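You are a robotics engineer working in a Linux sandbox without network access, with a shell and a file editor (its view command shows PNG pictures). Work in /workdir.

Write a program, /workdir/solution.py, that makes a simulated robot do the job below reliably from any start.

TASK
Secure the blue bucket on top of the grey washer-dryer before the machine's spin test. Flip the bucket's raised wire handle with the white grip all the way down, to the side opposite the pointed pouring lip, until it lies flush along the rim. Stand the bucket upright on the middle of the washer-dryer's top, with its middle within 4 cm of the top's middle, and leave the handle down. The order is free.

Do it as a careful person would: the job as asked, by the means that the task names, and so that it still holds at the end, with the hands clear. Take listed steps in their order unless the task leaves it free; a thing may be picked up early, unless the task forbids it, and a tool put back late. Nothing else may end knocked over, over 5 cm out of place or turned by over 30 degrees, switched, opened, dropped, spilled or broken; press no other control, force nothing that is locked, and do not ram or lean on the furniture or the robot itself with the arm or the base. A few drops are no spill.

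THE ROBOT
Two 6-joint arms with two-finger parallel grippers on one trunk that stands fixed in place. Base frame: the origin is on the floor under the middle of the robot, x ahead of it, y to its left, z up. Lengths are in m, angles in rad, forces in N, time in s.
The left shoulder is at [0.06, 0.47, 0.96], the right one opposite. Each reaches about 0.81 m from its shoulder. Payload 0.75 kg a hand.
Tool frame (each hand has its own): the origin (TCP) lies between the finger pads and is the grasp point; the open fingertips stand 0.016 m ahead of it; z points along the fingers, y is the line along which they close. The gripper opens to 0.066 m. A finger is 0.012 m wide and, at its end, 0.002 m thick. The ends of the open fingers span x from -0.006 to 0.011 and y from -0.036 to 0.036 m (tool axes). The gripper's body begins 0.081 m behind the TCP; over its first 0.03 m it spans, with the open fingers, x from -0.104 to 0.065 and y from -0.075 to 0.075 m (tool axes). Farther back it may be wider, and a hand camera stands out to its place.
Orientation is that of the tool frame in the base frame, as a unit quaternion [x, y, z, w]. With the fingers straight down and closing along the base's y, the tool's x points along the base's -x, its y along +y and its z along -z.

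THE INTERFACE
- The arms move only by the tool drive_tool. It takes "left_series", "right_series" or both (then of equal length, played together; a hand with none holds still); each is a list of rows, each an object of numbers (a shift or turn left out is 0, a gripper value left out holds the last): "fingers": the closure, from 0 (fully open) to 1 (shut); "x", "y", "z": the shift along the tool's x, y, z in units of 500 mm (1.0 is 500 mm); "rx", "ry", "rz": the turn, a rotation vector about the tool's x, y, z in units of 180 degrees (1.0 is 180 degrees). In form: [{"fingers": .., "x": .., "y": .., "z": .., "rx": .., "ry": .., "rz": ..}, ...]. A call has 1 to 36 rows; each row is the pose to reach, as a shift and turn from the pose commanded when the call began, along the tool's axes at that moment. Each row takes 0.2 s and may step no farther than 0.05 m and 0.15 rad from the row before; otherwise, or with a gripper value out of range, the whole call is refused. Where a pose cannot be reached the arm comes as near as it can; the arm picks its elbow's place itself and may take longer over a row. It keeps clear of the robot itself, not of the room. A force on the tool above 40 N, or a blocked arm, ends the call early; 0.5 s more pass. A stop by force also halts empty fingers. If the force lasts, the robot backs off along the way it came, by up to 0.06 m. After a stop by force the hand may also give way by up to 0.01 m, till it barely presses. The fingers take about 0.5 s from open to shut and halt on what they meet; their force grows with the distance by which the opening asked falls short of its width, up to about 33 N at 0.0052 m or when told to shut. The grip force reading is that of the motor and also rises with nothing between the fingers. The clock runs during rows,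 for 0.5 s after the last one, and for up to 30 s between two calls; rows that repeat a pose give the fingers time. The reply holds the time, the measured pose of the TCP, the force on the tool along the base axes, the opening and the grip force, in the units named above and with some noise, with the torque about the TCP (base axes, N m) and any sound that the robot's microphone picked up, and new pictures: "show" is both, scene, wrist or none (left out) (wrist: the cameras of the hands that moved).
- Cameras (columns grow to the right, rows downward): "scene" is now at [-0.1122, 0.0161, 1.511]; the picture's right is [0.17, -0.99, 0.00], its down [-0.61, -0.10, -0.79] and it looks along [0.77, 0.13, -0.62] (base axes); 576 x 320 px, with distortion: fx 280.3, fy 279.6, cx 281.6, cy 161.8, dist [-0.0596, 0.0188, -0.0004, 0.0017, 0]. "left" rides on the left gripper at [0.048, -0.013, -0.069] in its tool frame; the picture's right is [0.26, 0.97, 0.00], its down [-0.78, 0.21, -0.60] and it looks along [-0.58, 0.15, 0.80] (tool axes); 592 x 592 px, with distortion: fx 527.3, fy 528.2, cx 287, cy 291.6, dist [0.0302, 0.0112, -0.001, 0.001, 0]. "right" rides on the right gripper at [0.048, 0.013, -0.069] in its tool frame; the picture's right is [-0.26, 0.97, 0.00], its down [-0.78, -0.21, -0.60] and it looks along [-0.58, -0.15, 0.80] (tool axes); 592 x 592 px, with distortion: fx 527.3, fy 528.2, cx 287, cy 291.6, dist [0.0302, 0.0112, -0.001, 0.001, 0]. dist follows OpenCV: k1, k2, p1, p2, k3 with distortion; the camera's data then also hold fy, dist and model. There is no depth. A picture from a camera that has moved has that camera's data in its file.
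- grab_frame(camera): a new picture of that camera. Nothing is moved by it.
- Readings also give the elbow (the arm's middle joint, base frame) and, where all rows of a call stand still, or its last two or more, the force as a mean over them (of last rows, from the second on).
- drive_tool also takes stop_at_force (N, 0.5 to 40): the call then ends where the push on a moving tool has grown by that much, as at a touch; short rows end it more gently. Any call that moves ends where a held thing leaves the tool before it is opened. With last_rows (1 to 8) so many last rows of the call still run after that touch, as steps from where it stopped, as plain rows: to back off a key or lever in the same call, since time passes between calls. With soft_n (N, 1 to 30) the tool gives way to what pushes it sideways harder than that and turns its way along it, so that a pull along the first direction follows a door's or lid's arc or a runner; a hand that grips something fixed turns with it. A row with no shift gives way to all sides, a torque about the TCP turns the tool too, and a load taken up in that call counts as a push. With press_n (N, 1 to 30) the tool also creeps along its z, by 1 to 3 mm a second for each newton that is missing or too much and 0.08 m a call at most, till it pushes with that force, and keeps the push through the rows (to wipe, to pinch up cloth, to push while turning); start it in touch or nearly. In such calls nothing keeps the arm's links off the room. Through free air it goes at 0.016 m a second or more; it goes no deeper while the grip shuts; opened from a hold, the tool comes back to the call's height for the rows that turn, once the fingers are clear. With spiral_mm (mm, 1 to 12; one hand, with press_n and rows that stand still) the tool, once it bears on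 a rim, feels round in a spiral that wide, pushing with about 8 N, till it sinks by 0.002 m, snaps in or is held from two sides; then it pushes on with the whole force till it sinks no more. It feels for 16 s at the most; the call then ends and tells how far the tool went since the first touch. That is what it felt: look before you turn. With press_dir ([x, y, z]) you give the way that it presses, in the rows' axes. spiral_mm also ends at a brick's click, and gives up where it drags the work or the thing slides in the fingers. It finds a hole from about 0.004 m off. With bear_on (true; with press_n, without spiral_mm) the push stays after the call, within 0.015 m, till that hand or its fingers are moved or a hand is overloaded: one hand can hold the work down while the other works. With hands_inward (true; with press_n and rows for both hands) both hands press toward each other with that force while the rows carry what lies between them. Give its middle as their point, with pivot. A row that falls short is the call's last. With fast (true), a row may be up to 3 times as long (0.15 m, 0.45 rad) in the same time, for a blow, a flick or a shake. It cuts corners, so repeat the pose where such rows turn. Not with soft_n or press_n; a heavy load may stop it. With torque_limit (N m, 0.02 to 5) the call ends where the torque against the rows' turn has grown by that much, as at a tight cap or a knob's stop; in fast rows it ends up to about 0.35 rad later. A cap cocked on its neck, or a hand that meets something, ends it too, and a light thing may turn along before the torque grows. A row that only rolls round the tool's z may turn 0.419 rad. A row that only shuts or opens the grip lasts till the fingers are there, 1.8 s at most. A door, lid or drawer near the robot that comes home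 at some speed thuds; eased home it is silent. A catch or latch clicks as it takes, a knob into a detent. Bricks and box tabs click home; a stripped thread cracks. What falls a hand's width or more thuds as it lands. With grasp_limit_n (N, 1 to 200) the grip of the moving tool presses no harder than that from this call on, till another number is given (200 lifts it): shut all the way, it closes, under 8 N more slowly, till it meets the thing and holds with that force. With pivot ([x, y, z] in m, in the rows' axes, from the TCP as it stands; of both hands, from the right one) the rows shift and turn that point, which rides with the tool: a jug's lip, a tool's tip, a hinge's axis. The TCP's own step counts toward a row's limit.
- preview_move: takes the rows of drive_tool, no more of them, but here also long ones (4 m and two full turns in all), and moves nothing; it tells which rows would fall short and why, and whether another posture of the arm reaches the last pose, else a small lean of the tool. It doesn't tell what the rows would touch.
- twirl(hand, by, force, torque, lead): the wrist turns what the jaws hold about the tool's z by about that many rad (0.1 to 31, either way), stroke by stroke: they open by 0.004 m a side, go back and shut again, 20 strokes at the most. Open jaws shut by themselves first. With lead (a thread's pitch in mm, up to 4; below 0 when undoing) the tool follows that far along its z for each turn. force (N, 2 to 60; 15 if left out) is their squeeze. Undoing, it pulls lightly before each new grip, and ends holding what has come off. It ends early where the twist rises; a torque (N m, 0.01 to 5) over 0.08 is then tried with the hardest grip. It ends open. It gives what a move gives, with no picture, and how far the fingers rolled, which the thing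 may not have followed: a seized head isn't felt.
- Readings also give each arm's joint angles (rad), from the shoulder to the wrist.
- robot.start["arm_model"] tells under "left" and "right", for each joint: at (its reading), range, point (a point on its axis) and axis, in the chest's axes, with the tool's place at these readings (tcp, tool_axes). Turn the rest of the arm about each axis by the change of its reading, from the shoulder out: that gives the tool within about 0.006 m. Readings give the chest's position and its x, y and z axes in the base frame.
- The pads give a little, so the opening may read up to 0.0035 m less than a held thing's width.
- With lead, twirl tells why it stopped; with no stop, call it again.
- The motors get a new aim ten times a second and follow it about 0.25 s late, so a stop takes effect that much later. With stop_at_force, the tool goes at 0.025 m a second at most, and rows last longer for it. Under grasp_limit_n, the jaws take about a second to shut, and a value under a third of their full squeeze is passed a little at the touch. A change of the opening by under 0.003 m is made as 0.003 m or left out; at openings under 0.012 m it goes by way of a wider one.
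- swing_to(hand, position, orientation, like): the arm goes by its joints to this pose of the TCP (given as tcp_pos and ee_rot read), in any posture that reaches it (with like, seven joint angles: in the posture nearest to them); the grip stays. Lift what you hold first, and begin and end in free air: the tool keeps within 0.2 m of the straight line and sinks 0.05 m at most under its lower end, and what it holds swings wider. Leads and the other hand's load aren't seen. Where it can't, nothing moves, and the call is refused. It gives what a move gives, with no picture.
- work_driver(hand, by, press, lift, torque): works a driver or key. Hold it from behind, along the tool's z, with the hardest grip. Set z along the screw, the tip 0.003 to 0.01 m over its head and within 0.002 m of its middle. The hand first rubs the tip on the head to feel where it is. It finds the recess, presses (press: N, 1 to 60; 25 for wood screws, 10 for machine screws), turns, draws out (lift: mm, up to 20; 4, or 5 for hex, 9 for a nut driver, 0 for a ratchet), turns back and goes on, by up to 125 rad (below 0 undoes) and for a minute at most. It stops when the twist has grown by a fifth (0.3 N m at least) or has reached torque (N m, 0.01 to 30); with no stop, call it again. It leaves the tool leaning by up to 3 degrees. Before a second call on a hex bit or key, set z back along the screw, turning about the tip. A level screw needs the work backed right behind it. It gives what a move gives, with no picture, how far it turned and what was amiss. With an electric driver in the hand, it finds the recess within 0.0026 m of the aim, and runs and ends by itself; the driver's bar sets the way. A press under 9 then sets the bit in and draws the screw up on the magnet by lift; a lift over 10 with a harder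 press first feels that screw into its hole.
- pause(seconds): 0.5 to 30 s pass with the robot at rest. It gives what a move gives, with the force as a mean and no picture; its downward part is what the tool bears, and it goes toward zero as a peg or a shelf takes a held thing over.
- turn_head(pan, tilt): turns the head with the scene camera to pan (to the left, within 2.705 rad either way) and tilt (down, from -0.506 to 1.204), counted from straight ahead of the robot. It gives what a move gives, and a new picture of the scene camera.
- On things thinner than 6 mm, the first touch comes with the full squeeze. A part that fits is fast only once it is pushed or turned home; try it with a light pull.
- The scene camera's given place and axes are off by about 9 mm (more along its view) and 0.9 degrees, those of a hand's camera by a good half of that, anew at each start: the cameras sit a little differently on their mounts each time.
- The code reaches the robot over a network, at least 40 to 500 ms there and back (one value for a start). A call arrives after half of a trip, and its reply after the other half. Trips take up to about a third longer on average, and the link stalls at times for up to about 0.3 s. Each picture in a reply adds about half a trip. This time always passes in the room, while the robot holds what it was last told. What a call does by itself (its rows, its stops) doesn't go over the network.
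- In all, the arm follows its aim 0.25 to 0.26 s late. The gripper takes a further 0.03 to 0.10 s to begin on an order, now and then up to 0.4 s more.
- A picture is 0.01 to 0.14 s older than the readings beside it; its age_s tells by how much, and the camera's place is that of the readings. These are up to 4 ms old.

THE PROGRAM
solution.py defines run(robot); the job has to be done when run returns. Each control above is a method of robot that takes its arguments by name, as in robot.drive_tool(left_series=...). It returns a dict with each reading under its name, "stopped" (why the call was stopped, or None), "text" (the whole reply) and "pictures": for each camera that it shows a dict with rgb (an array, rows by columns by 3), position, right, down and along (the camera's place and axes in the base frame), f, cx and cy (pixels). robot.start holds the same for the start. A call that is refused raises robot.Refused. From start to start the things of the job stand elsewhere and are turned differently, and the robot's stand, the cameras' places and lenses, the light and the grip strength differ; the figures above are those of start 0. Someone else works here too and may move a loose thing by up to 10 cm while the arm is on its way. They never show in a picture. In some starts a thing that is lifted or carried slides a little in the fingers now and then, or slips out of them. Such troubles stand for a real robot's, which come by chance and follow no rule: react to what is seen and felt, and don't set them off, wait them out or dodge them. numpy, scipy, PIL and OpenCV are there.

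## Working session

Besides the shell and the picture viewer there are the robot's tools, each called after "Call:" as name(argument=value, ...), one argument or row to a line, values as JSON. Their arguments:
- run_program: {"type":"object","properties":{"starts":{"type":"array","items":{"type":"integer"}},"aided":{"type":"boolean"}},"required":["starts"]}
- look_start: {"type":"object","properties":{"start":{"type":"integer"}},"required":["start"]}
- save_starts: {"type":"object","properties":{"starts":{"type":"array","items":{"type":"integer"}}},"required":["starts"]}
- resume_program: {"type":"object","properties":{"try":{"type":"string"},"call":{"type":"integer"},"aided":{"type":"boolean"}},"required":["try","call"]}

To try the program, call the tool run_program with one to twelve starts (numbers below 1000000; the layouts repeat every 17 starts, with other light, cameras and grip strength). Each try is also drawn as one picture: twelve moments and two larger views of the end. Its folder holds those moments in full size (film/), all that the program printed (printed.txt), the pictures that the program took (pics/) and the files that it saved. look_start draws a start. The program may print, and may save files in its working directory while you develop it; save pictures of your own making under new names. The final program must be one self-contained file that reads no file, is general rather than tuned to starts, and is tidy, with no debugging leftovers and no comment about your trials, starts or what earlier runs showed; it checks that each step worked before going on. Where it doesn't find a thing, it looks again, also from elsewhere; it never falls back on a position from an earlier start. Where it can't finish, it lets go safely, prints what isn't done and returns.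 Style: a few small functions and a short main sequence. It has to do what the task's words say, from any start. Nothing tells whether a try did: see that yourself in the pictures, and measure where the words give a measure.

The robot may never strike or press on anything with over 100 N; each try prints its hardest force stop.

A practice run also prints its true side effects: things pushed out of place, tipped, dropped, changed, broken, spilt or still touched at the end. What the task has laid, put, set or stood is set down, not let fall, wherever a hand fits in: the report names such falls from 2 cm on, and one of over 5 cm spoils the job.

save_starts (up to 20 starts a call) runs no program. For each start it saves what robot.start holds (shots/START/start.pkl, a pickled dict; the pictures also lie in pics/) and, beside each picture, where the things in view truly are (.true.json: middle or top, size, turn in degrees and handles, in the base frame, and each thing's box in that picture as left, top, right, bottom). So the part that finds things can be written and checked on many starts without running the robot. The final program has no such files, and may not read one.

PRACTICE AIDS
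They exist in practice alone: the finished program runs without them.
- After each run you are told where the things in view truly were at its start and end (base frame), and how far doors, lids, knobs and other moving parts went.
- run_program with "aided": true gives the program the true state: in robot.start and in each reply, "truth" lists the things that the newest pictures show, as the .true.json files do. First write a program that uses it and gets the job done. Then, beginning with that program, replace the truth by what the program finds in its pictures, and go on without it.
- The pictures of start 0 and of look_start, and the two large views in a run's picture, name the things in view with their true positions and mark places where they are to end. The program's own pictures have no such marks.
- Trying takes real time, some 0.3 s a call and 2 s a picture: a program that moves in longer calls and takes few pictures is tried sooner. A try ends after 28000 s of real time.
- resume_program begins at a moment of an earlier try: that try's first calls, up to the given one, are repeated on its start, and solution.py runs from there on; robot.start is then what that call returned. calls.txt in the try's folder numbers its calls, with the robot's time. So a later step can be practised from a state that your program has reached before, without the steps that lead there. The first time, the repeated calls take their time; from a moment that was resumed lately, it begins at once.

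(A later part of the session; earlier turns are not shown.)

```bash
cd /workdir; ls; ls dev runs; cat dev/see.py
```

```text
dev
pics
runs
shots
solution.py
start0
dev:
E.npy
base.py
data.py
dbg.py
e1.py
e2.py
e3.py
e4.py
kin.py
last.sh
m0.png
m1.png
mont.py
move.py
ov.py
refit.py
see.py
shape.py
shape0.py
sol.py
t2.py
t3.py
t4.py
tplan.py
tsee.py
wire.py

runs:
002_start4
004_start0
005_start16
006_start14
006_start3
006_start9
008_start16
009_start14
009_start15
009_start3
010_start1
010_start14
010_start3
"""Stands the blue bucket on the middle of the washer-dryer and flips its handle down."""
from collections import namedtuple
from itertools import product

import cv2
import numpy as np
from scipy.interpolate import interp1d
from scipy.ndimage import map_coordinates, uniform_filter1d
from scipy.spatial.transform import Rotation

UP = np.array([0.0, 0.0, 1.0])
AROUND = np.radians(np.arange(0, 360, 3))

# Sizes of the things (m). The bucket's heights count from its foot.
TOP_Z, TOP_HALF = 0.852, 0.2975
HEIGHT, FOOT_R, TAPER, RIM_R, BEAD_R = 0.268, 0.1005, 0.13, 0.131, 0.008
LIP_OUT, LIP_SPREAD = 0.01, 0.26
PIVOT_Z, WIRE_R, GRIP_HALF = 0.245, 0.145, 0.043
DOWN = np.radians(93)

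# foot: middle of the base; side: heading opposite the lip; handle: its angle toward that side.
Bucket = namedtuple("Bucket", "foot side handle")


class Failed(Exception):
    """A step did not work out."""


def unit(v):
    return v / np.linalg.norm(v, axis=-1, keepdims=True)


def heading(angle):
    return np.stack([np.cos(angle), np.sin(angle), np.zeros_like(angle)], -1)


def wrap(angle):
    return (angle + np.pi) % (2 * np.pi) - np.pi


def rotation(vector):
    return Rotation.from_rotvec(vector).as_matrix()


def handle_points(bucket, arc):
    """Points of the handle, arc (rad) along it from the middle of the grip."""
    out = heading(bucket.side) * np.sin(bucket.handle) + UP * np.cos(bucket.handle)
    along = WIRE_R * np.sin(arc)
    rise = np.where(np.abs(along) < GRIP_HALF, WIRE_R, WIRE_R * np.cos(arc))
    return (bucket.foot + PIVOT_Z * UP + np.multiply.outer(rise, out)
            + np.multiply.outer(along, heading(bucket.side + np.pi / 2)))


# ---------------------------------------------------------------- seeing

class View:
    """A picture of the scene camera; mount is the camera's shift and turn off its given pose."""

    def __init__(self, picture, mount):
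        self.picture, self.mount = picture, mount
        self.eye = np.array(picture["position"])
        self.axes = np.array([picture[name] for name in ("right", "down", "along")])
        self.rgb = cv2.GaussianBlur(np.asarray(picture["rgb"], np.float32), (0, 0), 0.7)
        red, _, blue = cv2.split(self.rgb)
        self.grey = self.rgb.mean(axis=2)
        self.blueness = (blue - red) / (blue + red + 20)

    def project(self, points):
        local = (points - self.eye) @ self.axes.T - self.mount[:3]
        local = local @ rotation(self.mount[3:])
        x, y = local[..., 0] / local[..., 2], local[..., 1] / local[..., 2]
        lens = self.picture
        k1, k2, p1, p2, k3 = lens["dist"]
        r2 = x * x + y * y
        gain = 1 + r2 * (k1 + r2 * (k2 + r2 * k3))
        u = x * gain + 2 * p1 * x * y + p2 * (r2 + 2 * x * x)
        v = y * gain + 2 * p2 * x * y + p1 * (r2 + 2 * y * y)
        return np.stack([lens["cx"] + lens["f"] * u, lens["cy"] + lens["fy"] * v], -1)


def sample(image, pixels):
    return map_coordinates(image, [pixels[..., 1], pixels[..., 0]], order=1, mode="nearest")


def bucket_outline(eye, foot, lean=(0.0, 0.0), lip=None):
    """Points where the bucket's outline may run as seen from eye, and their outward normals."""
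    bump = 0 * AROUND if lip is None else LIP_OUT * np.exp(-(wrap(AROUND - lip) / LIP_SPREAD) ** 2)
    tilt = rotation([*lean, 0.0])
    eye = (eye - foot) @ tilt
    rim = heading(AROUND) * (RIM_R + bump)[:, None] + (HEIGHT - BEAD_R) * UP
    rim_out = unit(np.cross(heading(AROUND + np.pi / 2), eye - rim))
    facing = np.arctan2(eye[1], eye[0])
    span = np.arccos(np.clip((FOOT_R + TAPER * eye[2]) / np.hypot(*eye[:2]), -1, 1))
    flank = heading(facing + np.repeat([-span, span], 16))
    height = np.tile(np.linspace(0.02, 0.17, 16), 2)[:, None]
    wall = flank * (FOOT_R + TAPER * height) + height * UP
    base = FOOT_R * heading(facing + span * np.linspace(-0.9, 0.9, 24))
    base_out = unit(np.cross(np.cross(UP, base), eye - base))
    points = np.vstack([rim + BEAD_R * rim_out, wall, base])
    return foot + points @ tilt.T, np.vstack([rim_out, flank - TAPER * UP, base_out]) @ tilt.T


def top_outline(eye, x, y, yaw):
    """Points on the edges of the square top, and their outward normals as seen from eye."""
    out = heading(yaw + np.repeat(np.arange(4), 24) * np.pi / 2)
    along = np.cross(UP, out)
    points = [x, y, TOP_Z] + TOP_HALF * (out + np.tile(np.linspace(-0.94, 0.94, 24), 4)[:, None] * along)
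    return points, unit(np.cross(along, eye - points))


def find_edges(view, outline, reach, blue):
    """The edge of a blue or a light thing within reach (px) of each point: pixel, normal, found."""
    points, normals = outline
    pixels = view.project(points)
    out = unit(view.project(points + 0.001 * normals) - pixels)
    steps = np.arange(-reach - 2.5, reach + 2.6, 0.5)
    line = pixels[:, None] + out[:, None] * steps[:, None]
    grey, blueness = sample(view.grey, line), sample(view.blueness, line)
    slope = np.gradient(grey, axis=1) * (1 if blue else -1)
    before, here, after = slope[:, 4:-6], slope[:, 5:-5], slope[:, 6:-4]
    fitting = ((blueness[:, :-10] > 0.17) == blue) & (blueness[:, 10:] < 0.17)
    peak = here * (fitting & (here >= before) & (here > after) & (here > 1.0))
    rows, first = np.arange(len(points)), np.argmax(peak >= 0.3 * peak.max(1, keepdims=True), axis=1)
    fine = 0.25 * (after - before) / np.maximum(2 * here - before - after, 1e-6)
    offset = steps[5:-5][first] + np.clip(fine[rows, first], -0.5, 0.5)
    return pixels + out * offset[:, None], out, peak[rows, first] > 0


def fit_outlines(view, model, guess, spread, reaches):
    """Fits model(x), a list of (outline, is blue), to the picture's edges.

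    Returns x and, for each outline, how many of its points then lie on an edge."""
    x, spread = np.array(guess, float), np.array(spread)

    def misfits(values):
        return [np.where(found, ((view.project(outline[0]) - pixels) * out).sum(1), 1e3)
                for (outline, _), (pixels, out, found) in zip(model(values), edges)]

    for reach in reaches:
        edges = [find_edges(view, outline, reach, blue) for outline, blue in model(x)]
        for _ in range(3):
            error = np.concatenate(misfits(x))
            slopes = np.array([np.concatenate(misfits(x + nudge)) - error
                               for nudge in 1e-3 * np.diag(spread)]) / 1e-3
            weighted = slopes / (1 + (5 * error / reach) ** 2)
            x += spread * np.linalg.solve(weighted @ slopes.T + np.eye(len(x)),
                                          (guess - x) / spread - weighted @ error)
    return x, [np.exp(-(error / 0.7) ** 2).sum() for error in misfits(x)]


def rough_foot(view):
    """Where the largest blue patch would stand on the top."""
    mask = cv2.morphologyEx(np.uint8(view.blueness > 0.25), cv2.MORPH_CLOSE, np.ones((5, 5), np.uint8))
    count, _, stats, middles = cv2.connectedComponentsWithStats(mask)
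    if count < 2 or stats[1:, cv2.CC_STAT_AREA].max() < 1500:
        raise Failed("the bucket is not in sight")
    u, v = middles[1 + stats[1:, cv2.CC_STAT_AREA].argmax()]
    lens = view.picture
    ray = np.array([u - lens["cx"], v - lens["cy"], lens["f"]]) @ view.axes
    waist = 0.62 * HEIGHT
    return view.eye + ray * (TOP_Z + waist - view.eye[2]) / ray[2] - waist * UP


def rough_top(view, foot):
    """The light square of the top's size round the bucket's foot: x, y, yaw."""
    size = 60
    ticks = np.arange(-size, size + 1) * 2 * TOP_HALF / size
    best = (-np.inf,)
    for yaw in np.radians(np.arange(-45, 45, 3)):
        grid = foot + ticks[:, None, None] * heading(yaw) + ticks[:, None] * heading(yaw + np.pi / 2)
        pixels = view.project(grid)
        plan = np.where(sample(view.blueness, pixels) > 0.25, np.nan, np.log(sample(view.rgb[..., 2], pixels) + 10))
        scores = []
        for image in (plan, plan.T):
            step = np.nan_to_num(np.clip(np.gradient(image, axis=0), -0.08, 0.08))
            line = uniform_filter1d(step, size, axis=1)[:, size // 2:-size // 2]
            scores.append(line[:-size] - line[size:])
        score = scores[0] + scores[1].T
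        row, column = np.unravel_index(score.argmax(), score.shape)
        best = max(best, (score.max(), *grid[row + size // 2, column + size // 2, :2], yaw))
    return best[1:]


def survey(view):
    """Finds the middle of the top under the bucket, and sets the view's mount by the two."""
    foot = rough_foot(view)

    def model(x):
        view.mount = x[:6]
        return [(top_outline(view.eye, *x[6:9]), False),
                (bucket_outline(view.eye, np.r_[x[9:], TOP_Z]), True)]

    guess = np.r_[np.zeros(6), rough_top(view, foot), foot[:2]]
    x, support = fit_outlines(view, model, guess, [0.005] * 3 + [0.01] * 3 + [0.1] * 5, (12, 8, 5, 3, 3))
    if min(support) < 30:
        raise Failed("the washer-dryer's top is not in sight")
    return np.r_[x[6:8], TOP_Z]


def track(view, foot, hanging=False):
    """The bucket near foot: its foot, its lean and the number of edge points that bear them out."""
    def model(x):
        return [(bucket_outline(view.eye, x[:3], x[3:]), True)]

    spread = [0.05, 0.05] + ([0.015, 0.06, 0.06] if hanging else [0.0005, 0.003, 0.003])
    x, (support,) = fit_outlines(view, model, np.r_[foot, 0, 0], spread, (16, 8, 4, 3))
    return x[:3], x[3:], support


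def handle_evidence(view, bucket, maps):
    """How well a light grip and a thin wire show where this bucket's handle would be."""
    arc = np.radians(np.arange(-87, 88, 3))
    points = handle_points(bucket, arc)
    sight = points + unit(view.eye - points) * np.linspace(0, 0.3, 31)[:, None, None] - bucket.foot
    hidden = ((sight[..., 2] < HEIGHT + 0.003) & (np.hypot(sight[..., 0], sight[..., 1]) < RIM_R + 0.008)).any(0)
    pixels = view.project(points)
    on_grip = np.abs(WIRE_R * np.sin(arc)) < GRIP_HALF
    return np.where(on_grip, 2 * sample(maps[0], pixels), sample(maps[1], pixels))[~hidden].sum()


def find_handle(view, foot):
    """The bucket whose handle fits the picture best; its side may still be out by half a turn."""
    def stands_out(image, operation, size):
        return cv2.morphologyEx(image, operation, cv2.getStructuringElement(cv2.MORPH_ELLIPSE, (size, size)))

    light = np.log(view.rgb.min(axis=2) + 20)
    grip = stands_out(light, cv2.MORPH_TOPHAT, 17)
    wire = np.maximum(stands_out(light, cv2.MORPH_TOPHAT, 5), stands_out(light, cv2.MORPH_BLACKHAT, 5))
    maps = [cv2.GaussianBlur(np.minimum(m / 0.2, 1), (0, 0), 0.8) - 0.45 for m in (grip, wire)]
    options = [Bucket(foot, side, handle) for side in np.radians(np.arange(0, 360, 2))
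               for handle in (*np.radians([0, 2, 4, 6, 8, 10]), DOWN)]
    return max(options, key=lambda bucket: handle_evidence(view, bucket, maps))


def lip_evidence(view, bucket):
    """Above 0 if the rim's outline tells that the lip is opposite the bucket's side, else below."""
    facing = np.arctan2(*(view.eye - bucket.foot)[1::-1])
    wire = view.project(handle_points(bucket, np.radians(np.arange(-100, 100))))
    plain = bucket_outline(view.eye, bucket.foot)
    edge, out, found = find_edges(view, plain, 7, True)
    clear = np.linalg.norm(edge[:, None] - wire, axis=2).min(1) > 3.5
    use = np.flatnonzero((found & clear)[:len(AROUND)] & (np.cos(AROUND - facing) < 0.4))
    smooth = np.c_[np.ones(len(use)), heading(AROUND[use])[:, :2]]
    costs = []
    for lip in (bucket.side, bucket.side + np.pi):
        error = ((edge - view.project(bucket_outline(view.eye, bucket.foot, lip=lip)[0])) * out).sum(1)[use]
        for _ in range(5):
            weight = 1 / np.hypot(error, 0.4)
            error -= smooth @ np.linalg.lstsq(smooth * weight[:, None], error * weight, rcond=None)[0]
        costs.append(np.log1p(np.minimum(error ** 2, 4) / 0.4 ** 2).sum())
    return costs[0] - costs[1]
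```

```bash
cd /workdir; cat dev/move.py; echo ------; cat dev/dbg.py; echo -----; cat dev/last.sh; cat dev/tplan.py; cat dev/data.py; cat dev/tsee.py
```

```text
# ---------------------------------------------------------------- arms

# Links (m) and the bend of the upper arm. Joints: yaw, shoulder, elbow, roll, wrist, spin.
UPPER_ARM, FOREARM, HAND, BEND = 0.3059, 0.3, 0.2, 0.196
LOWEST = np.array([-2.4, -1.5, 0.42, -2.5, 0.25, -3.0])
HIGHEST = np.array([2.4, 1.15, 2.6, 2.5, 2.1, 3.0])
SPARE = np.array([0.2, 0.2, 0.3, 0.2, 0.25, 0.1])
# A joint comes to rest SAG beyond its command, and FRICTION short of it in its way of travel.
SAG = np.array([0.0, 0.017, 0.006, 0.0, 0.004, 0.0])
FRICTION = np.array([0.0025, 0.014, 0.007, 0.003, 0.003, 0.002])
# Boxes round the open hand in the tool frame: rails, camera, housing, wrist, roots of the fingers.
HAND_BOXES = np.array([[[-0.028, -0.075, -0.11], [0.02, 0.075, -0.081]],
                       [[0.02, -0.022, -0.1], [0.065, 0.022, -0.076]],
                       [[-0.12, -0.025, -0.145], [-0.03, 0.025, -0.098]],
                       [[-0.04, -0.035, -0.24], [0.03, 0.035, -0.11]],
                       [[-0.028, 0.038, -0.081], [0.024, 0.064, -0.035]],
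                       [[-0.028, -0.064, -0.081], [0.024, -0.038, -0.035]]])
STAND_OFF = 0.11
RAISED = [-0.2, 1.25]


def pose(position, axes):
    """Poses as 4 x 4 matrices."""
    result = np.zeros(np.broadcast_shapes(np.shape(position)[:-1], np.shape(axes)[:-2]) + (4, 4))
    result[..., :3, :3], result[..., :3, 3], result[..., 3, 3] = axes, position, 1
    return result


def pointing(position, z, y):
    """The tool at position with its fingers along z, closing as near as can be along y."""
    x = unit(np.cross(y, z))
    return pose(position, np.column_stack([x, np.cross(unit(z), x), unit(z)]))


def moved(tool, shift, turn=0.0, about=None):
    """The way of a tool that is shifted while it turns about the upright through a point."""
    about = tool[:3, 3] if about is None else about
    share = np.linspace(0, 1, 9)[:, None]
    turns = rotation(share * turn * UP)
    return pose(about + share * shift + turns @ (tool[:3, 3] - about), turns @ tool[:3, :3])


def backed_off(tool, distance=STAND_OFF):
    return moved(tool, -distance * tool[:3, 2])


def swung(tool, bucket, angle, nod=0.0):
    """The way of a tool that takes the grip along its arc to angle, turning by nod about the grip."""
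    share = np.linspace(0, 1, 9)
    grips = np.array([handle_points(bucket._replace(handle=a), 0.0) for a in np.linspace(bucket.handle, angle, 9)])
    turns = rotation(nod * share[:, None] * heading(bucket.side + np.pi / 2))
    return pose(grips + turns @ (tool[:3, 3] - grips[0]), turns @ tool[:3, :3])


class Arm:
    """One arm, moved along joint paths with an allowance for its joints' friction."""

    def __init__(self, robot, name):
        self.robot, self.name, self.reply = robot, name, robot.start
        self.outward = 1 if name == "left" else -1
        self.shoulder = np.array([0.06, 0.47 * self.outward, 0.96])
        self.travel = np.zeros(6)

    @property
    def tool(self):
        axes = Rotation.from_quat(self.reply[self.name + "_ee_rot"]).as_matrix()
        return pose(self.reply[self.name + "_tcp_pos"], axes)

    @property
    def width(self):
        return self.reply[self.name + "_grip_width"]

    def forward(self, joints):
        yaw, shoulder, elbow = joints[..., 0], joints[..., 1], joints[..., 2]
        upper = Rotation.from_euler("ZY", np.stack([yaw, shoulder + BEND], -1)).as_matrix()
        fore = Rotation.from_euler("ZY", np.stack([yaw, shoulder + elbow], -1)).as_matrix()
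        axes = fore @ Rotation.from_euler("ZYZ", joints[..., 3:]).as_matrix()
        return pose(self.shoulder + (UPPER_ARM * upper + FOREARM * fore + HAND * axes)[..., 2], axes)

    def joints(self, tool):
        wrist = tool[..., :3, 3] - HAND * tool[..., :3, 2] - self.shoulder
        span = np.linalg.norm(wrist, axis=-1)
        yaw = np.arctan2(wrist[..., 1], wrist[..., 0])
        bend = np.arccos(np.clip((span ** 2 - UPPER_ARM ** 2 - FOREARM ** 2) / (2 * UPPER_ARM * FOREARM), -1, 1))
        lean = np.arccos(wrist[..., 2] / span) - np.arctan2(FOREARM * np.sin(bend), UPPER_ARM + FOREARM * np.cos(bend))
        m = Rotation.from_euler("YZ", -np.stack([lean + bend, yaw], -1)).as_matrix() @ tool[..., :3, :3]
        return np.stack([yaw, lean - BEND, bend + BEND, np.arctan2(m[..., 1, 2], m[..., 0, 2]),
                         np.arccos(np.clip(m[..., 2, 2], -1, 1)), np.arctan2(m[..., 2, 1], -m[..., 2, 0])], -1)

    def ease(self, way):
        """1 if all joints have room to spare along a way, below 0 if it is out of reach."""
        joints = self.joints(way)
        return min(1.0, (np.minimum(joints - LOWEST, HIGHEST - joints) / SPARE).min())

    def drive(self, rows, **options):
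        self.reply = self.robot.drive_tool(**{self.name + "_series": rows}, **options)
        if self.reply["stopped"]:
            raise Failed(f"the {self.name} arm was stopped: {self.reply['stopped']}")

    def follow_joints(self, path, step=0.035):
        """Goes through these joint angles, at most step (m) a row."""
        path = np.unwrap(np.vstack([self.joints(self.tool), path]), axis=0)
        path[1:] = np.clip(path[1:], LOWEST - 0.03, HIGHEST + 0.03)
        fine = interp1d(np.arange(len(path)), path, axis=0)(np.linspace(0, len(path) - 1, 20 * len(path)))
        effort = np.maximum(np.linalg.norm(np.diff(self.forward(fine)[:, :3, 3], axis=0), axis=1) / step,
                            np.abs(np.diff(fine, axis=0)) @ [1, 0.7, 0.7, 1, 1, 1] / 0.12)
        done = np.r_[0, np.cumsum(effort + 1e-9)]
        aims = interp1d(done, fine, axis=0)(np.linspace(0, done[-1], int(done[-1]) + 2))
        commands, turned_at = [], aims[0].copy()
        for aim in aims:
            moving = (np.abs(aim - turned_at) > 0.003) | ((aim - turned_at) * self.travel > 0)
            self.travel[moving], turned_at[moving] = np.sign(aim - turned_at)[moving], aim[moving]
            commands.append(self.forward(aim - SAG + FRICTION * self.travel))
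        commands.append(commands[-1])
        for first in range(0, len(commands) - 1, 36):
            steps = np.linalg.inv(commands[first]) @ np.array(commands[first + 1:first + 37])
            values = np.c_[steps[:, :3, 3] / 0.5, Rotation.from_matrix(steps[:, :3, :3]).as_rotvec() / np.pi]
            self.drive([dict(zip(("x", "y", "z", "rx", "ry", "rz"), row)) for row in values.tolist()])

    def follow(self, way, step=0.012):
        self.follow_joints(self.joints(way), step)

    def grip(self, closure, force=200):
        self.drive([{"fingers": closure}] * 2, grasp_limit_n=force)

    def transit(self, goal=None):
        """Goes to a pose, or else out of the way, by rising, swinging round and sinking."""
        parked = np.r_[0.3 * self.outward, RAISED, 0.0, 0.6, 0.0]
        if goal is None:
            now = self.joints(self.tool)
            self.follow_joints([np.r_[now[0], RAISED, now[3:]], parked])
        else:
            end = self.joints(goal)
            self.follow_joints([parked, np.r_[end[0], RAISED, end[3:]], end])


# ---------------------------------------------------------------- planning

GRASP_DEPTH, LIFT, LOAD_SAG = 0.012, 0.014, 0.008


def clearance(tool, bucket):
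    """The least distance from the hand's body to the handle and the rim."""
    rim = bucket.foot + HEIGHT * UP + (RIM_R + BEAD_R) * heading(AROUND)
    points = (np.vstack([rim, handle_points(bucket, np.linspace(-1.6, 1.6, 65))]) - tool[:3, 3]) @ tool[:3, :3]
    nearest = np.clip(points[:, None], HAND_BOXES[:, 0], HAND_BOXES[:, 1])
    return np.linalg.norm(points[:, None] - nearest, axis=2).min()


def grip_grasps(bucket):
    grip, axis = handle_points(bucket, 0.0), heading(bucket.side + np.pi / 2)
    for bearing, pitch, sign in product(np.radians(np.arange(2, 360, 5)), np.radians([-7, 0, 7, 15, 22]), (1, -1)):
        z = heading(bucket.side + bearing) * np.cos(pitch) - UP * np.sin(pitch)
        closing = unit(np.cross(z, axis))
        if abs(closing[2]) > 0.7:
            yield pointing(grip + GRASP_DEPTH * z, z, sign * closing)


def releases(tool, bucket):
    """Angles of the handle, with nods of the tool, at which the fingers can come away from the grip.

    A handle that falls toward the hand wedges on the lower finger unless it is far down
    and the finger slopes away from it."""
    pitch = -np.arcsin(tool[2, 2])
    if tool[:3, 2] @ heading(bucket.side) < 0:
        options = [(np.radians(60), pitch - slope) for slope in np.radians([22, 35])]
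    else:
        options = [(angle, 0.0) for angle in np.radians([25, 40, 55])]
    least = min(clearance(tool, bucket) - 0.002, 0.015)
    return [(angle, nod) for angle, nod in options
            if clearance(swung(tool, bucket, angle, nod)[-1], bucket._replace(handle=angle)) > least]


def plan_carry(arms, bucket, goal):
    """The best arm, grasp of the grip, turn of the bucket and release of the handle."""
    plans = []
    for arm, tool in product(arms, grip_grasps(bucket)):
        room, ease = clearance(tool, bucket), arm.ease(backed_off(tool))
        if room < 0.006 or ease < 0:
            continue
        merit = 100 * min(room, 0.035) + 3 * abs(tool[2, 1]) + 0.5 * np.sign(tool[:3, 2] @ heading(bucket.side))
        for turn, release in product(np.radians(np.arange(-90, 91, 15)), releases(tool, bucket)):
            carry = moved(tool, goal - bucket.foot + (LIFT + LOAD_SAG) * UP, turn, bucket.foot)
            arc = swung(carry[-1], Bucket(goal, bucket.side + turn, 0.0), *release)
            margin = min(ease, arm.ease(np.vstack([carry, arc, backed_off(arc[-1])])))
            if margin > 0:
                plans.append((merit + 2 * margin + 0.5 * release[0] - 0.5 * abs(turn), arm, tool, turn, release))
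    if not plans:
        raise Failed("no arm can carry the bucket to the middle")
    return max(plans, key=lambda plan: plan[0])[1:]


# ---------------------------------------------------------------- the job

class Eyes:
    def __init__(self, robot):
        self.robot = robot
        view = View(robot.start["pictures"]["scene"], np.zeros(6))
        self.middle = survey(view)
        self.mount = view.mount

    def view(self):
        return View(self.robot.grab_frame(camera="scene")["pictures"]["scene"], self.mount)


def run(robot):
    arms = [Arm(robot, "left"), Arm(robot, "right")]
    eyes = Eyes(robot)
    view = eyes.view()
    foot, _, support = track(view, rough_foot(view))
    bucket = find_handle(view, foot)
    if lip_evidence(view, bucket) < 0:
        bucket = Bucket(foot, bucket.side + np.pi, -bucket.handle)
    print(eyes.middle, bucket)
    arm, tool, turn, release = plan_carry(arms, bucket, eyes.middle)
    print(arm.name, tool[:3,2], tool[:3,1], np.degrees([turn, *release]))
    arm.transit(backed_off(tool)[-1])
    print('pre', track(eyes.view(), bucket.foot))
    arm.follow(backed_off(tool)[::-1])
    arm.follow(tool)
    arm.grip(1)
    held = arm.tool
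    arm.follow(moved(held, (LIFT + LOAD_SAG) * UP), 0.006)
    print('lifted', track(eyes.view(), bucket.foot + LIFT * UP, True))
    for leg in np.split(moved(moved(held, LIFT * UP)[-1], eyes.middle - bucket.foot, turn, bucket.foot), 3):
        arm.follow(leg, 0.008)
    foot, lean, support = track(eyes.view(), eyes.middle + LIFT * UP, True)
    print('over', foot, lean, support)
    down = moved(arm.tool, eyes.middle - foot - 0.005 * UP)[-1]
    arm.follow(moved(arm.tool, (eyes.middle - foot) * [1, 1, 0]), 0.005)
    arm.follow(down, 0.004)
    arm.grip(1, 2)
    foot, lean, support = track(eyes.view(), eyes.middle, True)
    side = bucket.side + turn
    handle = (arm.tool[:3, 3] - GRASP_DEPTH * arm.tool[:3, 2] - foot) @ heading(side) / WIRE_R
    print('down', foot, lean, support, np.degrees(handle))
    arm.follow(swung(arm.tool, Bucket(foot, side, handle), *release), 0.008)
    eyes.view()
    arm.grip(0.45)
    eyes.view()
    arm.follow(backed_off(arm.tool))
    arm.transit()
    view = eyes.view()
    foot, _, support = track(view, rough_foot(view))
    bucket = find_handle(view, foot)
    print('end', bucket, lip_evidence(view, bucket))
------

# ---- debug wrapper
np.set_printoptions(precision=3, suppress=True, linewidth=200)
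_run = run
_fj = Arm.follow_joints
def _follow(self, path, *a, **k):
    _fj(self, path, *a, **k)
    want = self.forward(np.atleast_2d(path)[-1])
    print('   moved t', self.reply['clock'], 'tcp', self.tool[:3, 3], 'err mm', ((self.tool - want)[:3, 3] * 1e3).round(1), 'w', self.width)
    lag = self.joints(self._cmd) - self.joints(self.tool)
    print('   LAG', *np.r_[self.joints(self.tool), lag, self.travel, self.width, self.tool[:3, 3]].round(4))
Arm.follow_joints = _follow
_dr = Arm.drive
def _drive(self, rows, **k):
    if not hasattr(self, '_cmd'): self._cmd = self.tool
    v = np.array([rows[-1].get(n, 0) for n in ('x', 'y', 'z', 'rx', 'ry', 'rz')])
    self._cmd = self._cmd @ pose(v[:3] * 0.5, rotation(v[3:] * np.pi))
    _dr(self, rows, **k)
Arm.drive = _drive
class _Spy:
    def __init__(s, r): s.r = r; s.start = r.start; s.Refused = r.Refused; s.show(r.start)
    def show(s, r):
        T = {t['name']: t for t in r.get('truth') or []}
        if 'bucket' in T:
            b = T['bucket']; h = T.get('bucket handle', {})
            print('      TRUE', b['centre'], 'side', round(float(wrap(np.radians(b['yaw'] - 90))), 2), 'tilt', b['tilt'], 'z', b['foot_top_z'], 'grip', h.get('handles'), h.get('now'))
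    def __getattr__(s, n):
        def f(**k):
            r = getattr(s.r, n)(**k)
            if r['stopped']: print('   STOPPED', r['stopped'])
            for l in r['text'].split('\n'):
                if not l.startswith(('left_', 'right_', 'chest', 'clock', 'head', 'taken', 'pictures')) and 'joints allow' not in l: print('   >>', l)
            if n != 'grab_frame': s.show(r)
            return r
        return f
def run(robot):
    import sys, io
    old = sys.stdout; sys.stdout = io.StringIO()
    try: _run(_Spy(robot))
    finally:
        t = sys.stdout.getvalue(); sys.stdout = old; open('log.txt', 'w').write(t)
-----
n=$(ls /workdir/runs | tail -1 | cut -d_ -f1); for d in /workdir/runs/${n}_*start${1:-*}; do echo "== $d"; grep -v LAG $d/log.txt | sed 's/array//g; s/np.float64//g; s/\([0-9]\.[0-9][0-9][0-9]\)[0-9]*/\1/g; s/[][(),]//g; s/  */ /g' | awk '/TRUE/{if($0==l)next; l=$0} {print}' | cut -c1-170; done
from sol import *
from data import *
import time,types
np.set_printoptions(precision=2,suppress=True,linewidth=200)
for s in range(17):
    d,c,yaw,top=load(s);r=types.SimpleNamespace(start=d);arms=[Arm(r,'left'),Arm(r,'right')]
    b=Bucket(np.r_[c,TOP_Z],yaw-np.pi/2,0.);g=np.r_[top-[0.015,0],TOP_Z];t=time.time()
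    try: arm,tool,turn,(angle,nod)=plan_carry(arms,b,g)
    except Failed as e: print(s,e);continue
    z=tool[:3,2];az=np.arctan2(z[1],z[0])
    print(s,arm.name,'side %4.0f az %4.0f bearing %4.0f pitch %3.0f turn %3.0f angle %3.0f'%tuple(np.degrees([wrap(b.side),az,wrap(az-b.side),-np.arcsin(z[2]),turn,angle])),'yz %.2f room %.3f'%(tool[2,1],clearance(tool,b)),arm.joints(tool),arm.joints(moved(tool,g-b.foot,turn,b.foot)[-1]),'%.1fs'%(time.time()-t))
import pickle,json,numpy as np,glob,os
TOP={}
def load(s):
    d=pickle.load(open(f'/workdir/shots/{s}/start.pkl','rb'));T={}
    for c in ['left','right','scene']:
        for t in json.load(open(f'/workdir/shots/{s}/pics/000_{c}.true.json'))['things']: T[t['name']]=t
    if 'grey washer-dryer program dial' in T: top=np.array(T['grey washer-dryer program dial']['pivot'][:2])+[0.312,-0.121]
    else: top=np.array(T['white washer soap drawer']['centre'][:2])+[0.228,0.683]
    return d,np.array(T['bucket']['centre'][:2]),np.radians(T['bucket']['yaw']),top
def starts(): return sorted(int(os.path.basename(p)) for p in glob.glob('/workdir/shots/*'))
def picture(path):
    import cv2
    p=json.load(open(path[:-4]+'.json'));p={k:(np.array(v) if isinstance(v,list) else v) for k,v in p.items()};p['rgb']=cv2.imread(path)[...,::-1].copy();return p
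import sys,time
from see import *
from data import *
np.set_printoptions(precision=1,suppress=True,linewidth=200)
A=[]
for s in starts():
    d,c,yaw,top=load(s);t=time.time()
    v=View(d['pictures']['scene'],np.zeros(6));m=survey(v);b=find_bucket(v);t=time.time()-t
    f,l,su=track(v,b.foot,b.side+np.pi,True)
    a=np.r_[(m[:2]-top)*1e3,(b.foot[:2]-c)*1e3,np.degrees(wrap(b.side-yaw+np.pi/2)),np.degrees(b.handle),v.support,v.lip[0],abs(v.lip[1]-v.lip[2]),v.scores.max(),v.scores[:,-1].max(),(f-b.foot)*1e3,np.degrees(l),t];A.append(a)
    if a[9]<12 or abs(a[4])>6: print(s,a[4].round(),a[9].round(1),v.amp)
A=np.array(A);print('top2 foot2 yaw handle sup2 sup lipgap hs hdown hang3 lean2 t');print(np.array([A.mean(0),A.std(0),A.min(0),A.max(0)]));print('rel',(A[:,:2]-A[:,2:4]).mean(0),(A[:,:2]-A[:,2:4]).std(0))
```

```bash
cd /workdir; sh dev/last.sh; grep -h LAG runs/*/log.txt | wc -l; grep -h LAG runs/010*/log.txt | awk '{for(i=2;i<=NF;i++) printf "%7.3f", $i; print ""}'
```

```text
== /workdir/runs/010_start1
 TRUE 0.49 0.047 0.984 side 1.99 tilt 0 z 0.852 1.117 grip 0.49 0.047 1.243 0.0
0.621 0.178 0.852 Bucketfoot=0.475 0.058 0.852 side=8.272 handle=-0.0
left 0.435 -0.892 0.122 0.05 -0.111 -0.993 0. 60. -29.
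 moved t 15.6 tcp 0.433 0.146 1.226 err mm 1.2 0.9 -3.7 w 0.066
pre 0.475 0.058 0.852 -0. -0.001 88.704
 moved t 19.3 tcp 0.482 0.045 1.24 err mm 2.2 -1.4 -4. w 0.066
 moved t 20.6 tcp 0.481 0.045 1.239 err mm 1. -1.6 -4.6 w 0.066
 TRUE 0.489 0.049 0.985 side 1.99 tilt 0 z 0.852 1.118 grip 0.489 0.049 1.243 0.3
 TRUE 0.49 0.049 1.004 side 1.99 tilt 0 z 0.87 1.137 grip 0.489 0.048 1.262 -0.3
 moved t 24.1 tcp 0.479 0.046 1.262 err mm 0.4 -1. -2.8 w 0.016
lifted 0.476 0.059 0.872 0.001 -0.012 92.266
 TRUE 0.527 0.078 0.992 side 1.99 tilt 0 z 0.858 1.126 grip 0.529 0.079 1.25 -0.2
 moved t 27.4 tcp 0.519 0.078 1.252 err mm 4. 0.3 -5.7 w 0.016
 TRUE 0.58 0.124 0.997 side 1.99 tilt 0 z 0.864 1.13 grip 0.581 0.123 1.255 -0.2
 moved t 30.3 tcp 0.571 0.123 1.257 err mm 0.4 0.1 0.2 w 0.016
 TRUE 0.634 0.168 0.994 side 1.99 tilt 0 z 0.86 1.128 grip 0.637 0.167 1.252 -0.3
 moved t 33.1 tcp 0.625 0.167 1.256 err mm 0.4 -1.1 -1.6 w 0.016
over 0.617 0.18 0.861 0.005 -0.008 99.130
 TRUE 0.638 0.167 0.995 side 1.99 tilt 0 z 0.861 1.129 grip 0.64 0.166 1.254 -0.3
 moved t 35.0 tcp 0.629 0.166 1.257 err mm 0.3 0.8 1. w 0.016
 TRUE 0.64 0.165 0.985 side 1.99 tilt 0 z 0.852 1.117 grip 0.639 0.166 1.243 0.4
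 moved t 36.9 tcp 0.628 0.166 1.246 err mm -0.7 1. 4.5 w 0.016
 TRUE 0.639 0.165 0.985 side 1.99 tilt 0 z 0.852 1.117 grip 0.639 0.167 1.243 0.5
down 0.626 0.178 0.851 0.003 -0.019 104.101 0.354
 TRUE 0.64 0.166 0.984 side 1.97 tilt 0 z 0.852 1.117 grip 0.589 0.285 1.164 62.5
 moved t 43.8 tcp 0.579 0.277 1.166 err mm 2.2 -2.4 -1. w 0.016
 TRUE 0.64 0.166 0.984 side 1.97 tilt 0 z 0.852 1.117 grip 0.587 0.29 1.155 66.7
 TRUE 0.638 0.169 0.984 side 1.97 tilt 0 z 0.852 1.117 grip 0.581 0.304 1.089 93.0
 moved t 49.4 tcp 0.533 0.372 1.209 err mm -1.5 1.6 2.7 w 0.036
 moved t 55.5 tcp 0.492 0.605 1.411 err mm -5.9 -0.9 11.2 w 0.036
end Bucketfoot=0.621 0.181 0.852 side=1.989 handle=1.623 24.092
== /workdir/runs/010_start14
 TRUE 0.531 0.041 0.984 side -2.29 tilt 0 z 0.852 1.117 grip 0.531 0.041 1.243 0.0
0.592 0.115 0.852 Bucketfoot=0.538 0.041 0.852 side=3.979 handle=-0.0
left 0.993 -0. -0.122 -0.121 -0.134 -0.984 -15. 60. -28.
 moved t 18.3 tcp 0.443 0.04 1.248 err mm 1.8 -1.3 -6.2 w 0.066
pre 0.538 0.041 0.852 -0. -0. 71.976
 moved t 21.6 tcp 0.551 0.04 1.24 err mm 1.5 -1.4 -0.5 w 0.066
 moved t 22.6 tcp 0.553 0.04 1.228 err mm 2.9 -0.7 -12.7 w 0.066
 TRUE 0.527 0.041 0.986 side -2.29 tilt 0 z 0.852 1.119 grip 0.529 0.043 1.244 -0.6
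 TRUE 0.525 0.043 0.984 side -2.29 tilt 0 z 0.852 1.117 grip 0.531 0.049 1.243 -3.4
 moved t 27.8 tcp 0.553 0.046 1.236 err mm 4.9 -0.7 -18.1 w 0.018
lifted 0.533 0.043 0.852 0. -0.016 100.838
 STOPPED stopped in row 4 left hand: the force on the tool passed its limit at 40 N the readings are from after the stop; the commanded pose is now the measured one
 >> stops so far: 1 the hardest at 40 N
 >> stopped in row 4 left hand: the force on the tool passed its limit at 40 N the readings are from after the stop; the commanded pose is now the measured one
 TRUE 0.525 0.043 0.985 side -2.29 tilt 0 z 0.852 1.118 grip 0.531 0.049 1.243 -3.8
== /workdir/runs/010_start3
 TRUE 0.421 -0.006 0.984 side -3.04 tilt 0 z 0.852 1.117 grip 0.421 -0.006 1.243 0.0
0.592 0.008 0.852 Bucketfoot= 0.426 -0.011 0.852 side=3.246 handle=0.0
left 0.971 -0.206 0.122 -0.127 -0.013 0.992 -15. 60. -29.
 moved t 17.4 tcp 0.333 0.009 1.227 err mm 1.7 -0.3 -3.5 w 0.066
pre 0.426 -0.011 0.852 -0. -0.001 77.329
 moved t 20.3 tcp 0.439 -0.014 1.242 err mm 0.6 -0.4 -1.1 w 0.066
 moved t 21.4 tcp 0.439 -0.014 1.244 err mm 0.5 -0.5 0. w 0.066
 TRUE 0.421 -0.006 0.985 side -3.04 tilt 0 z 0.852 1.117 grip 0.421 -0.006 1.243 0.0
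 TRUE 0.42 -0.011 0.994 side -3.04 tilt 1 z 0.86 1.129 grip 0.422 -0.007 1.253 -0.7
 moved t 24.3 tcp 0.44 -0.015 1.256 err mm 1.4 -1.3 -12.4 w 0.012
lifted 0.427 -0.018 0.863 -0.022 -0.06 56.782
 TRUE 0.467 -0.01 1.0 side -3.11 tilt 2 z 0.86 1.14 grip 0.462 -0.002 1.258 -0.2
 moved t 26.4 tcp 0.479 -0.011 1.261 err mm -0.7 -1.8 1.3 w 0.012
 TRUE 0.527 0.002 1.0 side 3.07 tilt 2 z 0.863 1.137 grip 0.526 0.009 1.259 0.3
 moved t 28.8 tcp 0.542 -0.003 1.261 err mm 1.2 0.8 0.7 w 0.012
 TRUE 0.59 0.008 0.999 side 2.97 tilt 2 z 0.861 1.137 grip 0.588 0.016 1.257 0.5
 moved t 32.0 tcp 0.603 0.002 1.259 err mm 0.3 -0.3 -0.7 w 0.012
over 0.599 -0.004 0.866 -0.037 -0.026 60.610
 TRUE 0.585 0.02 0.986 side 2.97 tilt 1 z 0.85 1.122 grip 0.585 0.024 1.245 -0.2
 moved t 34.0 tcp 0.6 0.01 1.247 err mm 3.5 -4.1 -12.8 w 0.012
 TRUE 0.585 0.021 0.987 side 2.97 tilt 2 z 0.85 1.124 grip 0.58 0.029 1.246 1.8
 moved t 35.7 tcp 0.596 0.015 1.248 err mm -1.1 0.6 6.8 w 0.012
 TRUE 0.585 0.021 0.987 side 2.97 tilt 2 z 0.851 1.123 grip 0.58 0.029 1.245 2.2
down 0.594 0.01 0.853 -0.035 -0.023 72.653 4.098
 TRUE 0.561 0.014 0.984 side 2.81 tilt 0 z 0.852 1.117 grip 0.453 0.051 1.189 51.0
 moved t 41.8 tcp 0.478 0.035 1.179 err mm -4.2 1.3 9.9 w 0.014
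 TRUE 0.561 0.014 0.984 side 2.81 tilt 0 z 0.852 1.117 grip 0.446 0.054 1.179 55.8
 TRUE 0.55 0.017 0.984 side 2.78 tilt 0 z 0.852 1.117 grip 0.414 0.068 1.089 93.0
 moved t 46.0 tcp 0.387 0.087 1.216 err mm 0.4 1.8 2.8 w 0.036
 moved t 52.9 tcp 0.49 0.606 1.406 err mm -7.7 0.3 6.5 w 0.036
end Bucketfoot=0.557 0.011 0.852 side=2.757 handle=1.623 18.260
28
 -0.470 -0.106  1.883 -2.000  0.719  0.449 -0.003  0.008  0.006 -0.014  0.001  0.002 -1.000  1.000  1.000 -1.000  1.000  1.000  0.066  0.433  0.146  1.226
 -0.635  0.194  1.463 -1.962  0.518  0.373  0.000 -0.001 -0.006 -0.016  0.001  0.008 -1.000  1.000 -1.000  1.000 -1.000 -1.000  0.066  0.482  0.045  1.240
 -0.635  0.193  1.467 -1.966  0.523  0.382  0.002 -0.036  0.007 -0.024  0.008  0.013 -1.000 -1.000  1.000 -1.000  1.000  1.000  0.066  0.481  0.045  1.239
 -0.634  0.182  1.403 -1.832  0.500  0.232  0.002 -0.029 -0.009 -0.034  0.001  0.023 -1.000 -1.000 -1.000  1.000 -1.000 -1.000  0.016  0.479  0.046  1.262
 -0.524  0.236  1.366 -1.826  0.600  0.214  0.004 -0.008 -0.014 -0.014  0.010  0.007  1.000  1.000 -1.000  1.000  1.000 -1.000  0.016  0.519  0.078  1.252
 -0.379  0.339  1.198 -1.712  0.740  0.074  0.003 -0.007 -0.013 -0.017  0.008  0.008  1.000  1.000 -1.000  1.000  1.000 -1.000  0.016  0.571  0.123  1.257
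 -0.255  0.500  0.950 -1.629  0.853 -0.068  0.005 -0.007 -0.020 -0.008  0.009  0.002  1.000  1.000 -1.000  1.000  1.000 -1.000  0.016  0.625  0.167  1.256
 -0.255  0.518  0.915 -1.613  0.852 -0.089  0.004 -0.007 -0.015 -0.013  0.008  0.007  1.000  1.000 -1.000  1.000  1.000 -1.000  0.016  0.629  0.166  1.257
 -0.255  0.510  0.972 -1.672  0.859 -0.006  0.001 -0.035  0.007 -0.011  0.004  0.003  1.000 -1.000  1.000 -1.000  1.000  1.000  0.016  0.628  0.166  1.246
 -0.056  0.279  1.270 -1.143  1.115 -0.210  0.006 -0.044  0.017 -0.003 -0.003  0.003  1.000 -1.000  1.000  1.000  1.000 -1.000  0.016  0.579  0.277  1.166
  0.177  0.130  1.339 -1.169  1.347 -0.181  0.001 -0.029  0.002 -0.004  0.007 -0.002  1.000 -1.000  1.000 -1.000  1.000  1.000  0.036  0.533  0.372  1.209
  0.308 -0.205  1.224 -0.025  0.615  0.021 -0.004 -0.018  0.004  0.012 -0.012 -0.005  1.000 -1.000 -1.000  1.000 -1.000  1.000  0.036  0.492  0.605  1.411
 -1.165  0.412  0.941  1.329  1.209 -2.988  0.004 -0.002 -0.007 -0.003 -0.002 -0.002 -1.000  1.000 -1.000  1.000  1.000 -1.000  0.066  0.443  0.040  1.248
 -0.973  0.738  0.414  1.179  1.087 -2.724  0.006 -0.020  0.026  0.002 -0.007 -0.013  1.000  1.000 -1.000 -1.000 -1.000  1.000  0.066  0.551  0.040  1.240
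 -0.972  0.723  0.475  1.191  1.088 -2.748  0.004 -0.041 -0.010 -0.002  0.003  0.005  1.000 -1.000  1.000  1.000  1.000 -1.000  0.066  0.553  0.040  1.228
 -0.969  0.792  0.299  1.136  1.158 -2.575  0.001 -0.006  0.073 -0.026  0.002  0.007  1.000 -1.000 -1.000 -1.000  1.000  1.000  0.018  0.553  0.046  1.236
 -1.386  0.238  1.439  1.727  1.193 -0.127  0.002 -0.002  0.004 -0.004 -0.005 -0.000 -1.000  1.000  1.000  1.000  1.000 -1.000  0.066  0.333  0.009  1.227
 -1.176  0.431  1.102  1.687  0.965  0.010  0.006 -0.003 -0.006 -0.002 -0.008 -0.007  1.000  1.000 -1.000 -1.000 -1.000  1.000  0.066  0.439 -0.014  1.242
 -1.176  0.431  1.099  1.688  0.965  0.010  0.005 -0.004 -0.001  0.009 -0.006 -0.021  1.000  1.000 -1.000  1.000 -1.000 -1.000  0.066  0.439 -0.014  1.244
 -1.175  0.442  1.033  1.636  0.961  0.089  0.005 -0.009 -0.019  0.002 -0.010 -0.002  1.000  1.000 -1.000 -1.000 -1.000  1.000  0.013  0.440 -0.015  1.256
 -1.079  0.457  1.011  1.666  0.796  0.048  0.008 -0.014 -0.011 -0.005 -0.012 -0.001  1.000  1.000 -1.000 -1.000 -1.000 -1.000  0.013  0.479 -0.011  1.261
 -0.930  0.526  0.891  1.562  0.548  0.133  0.006 -0.013 -0.006  0.015 -0.009 -0.017  1.000  1.000 -1.000 -1.000 -1.000  1.000  0.013  0.542 -0.003  1.261
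 -0.798  0.688  0.620  1.228  0.340  0.456  0.006 -0.014 -0.010 -0.003 -0.007 -0.004  1.000  1.000 -1.000 -1.000 -1.000  1.000  0.013  0.603  0.002  1.259
 -0.791  0.619  0.775  1.412  0.314  0.264  0.006 -0.059  0.003  0.005 -0.006 -0.013  1.000 -1.000  1.000  1.000 -1.000 -1.000  0.013  0.600  0.010  1.247
 -0.791  0.582  0.856  1.650  0.310  0.025  0.006 -0.057  0.013  0.000 -0.002 -0.022  1.000 -1.000  1.000  1.000 -1.000 -1.000  0.013  0.596  0.015  1.248
 -0.940  0.229  1.333  0.903  0.540  0.477  0.003 -0.033  0.000 -0.005  0.004 -0.006 -1.000 -1.000  1.000 -1.000  1.000  1.000  0.015  0.478  0.035  1.179
 -1.072 -0.086  1.613  0.991  0.672  0.378  0.001 -0.029 -0.000 -0.005 -0.001 -0.006 -1.000 -1.000  1.000  1.000  1.000 -1.000  0.036  0.387  0.087  1.216
  0.308 -0.219  1.257 -0.010  0.595  0.006 -0.003 -0.014 -0.005  0.010 -0.004 -0.013  1.000 -1.000 -1.000 -1.000 -1.000 -1.000  0.036  0.490  0.606  1.406
```

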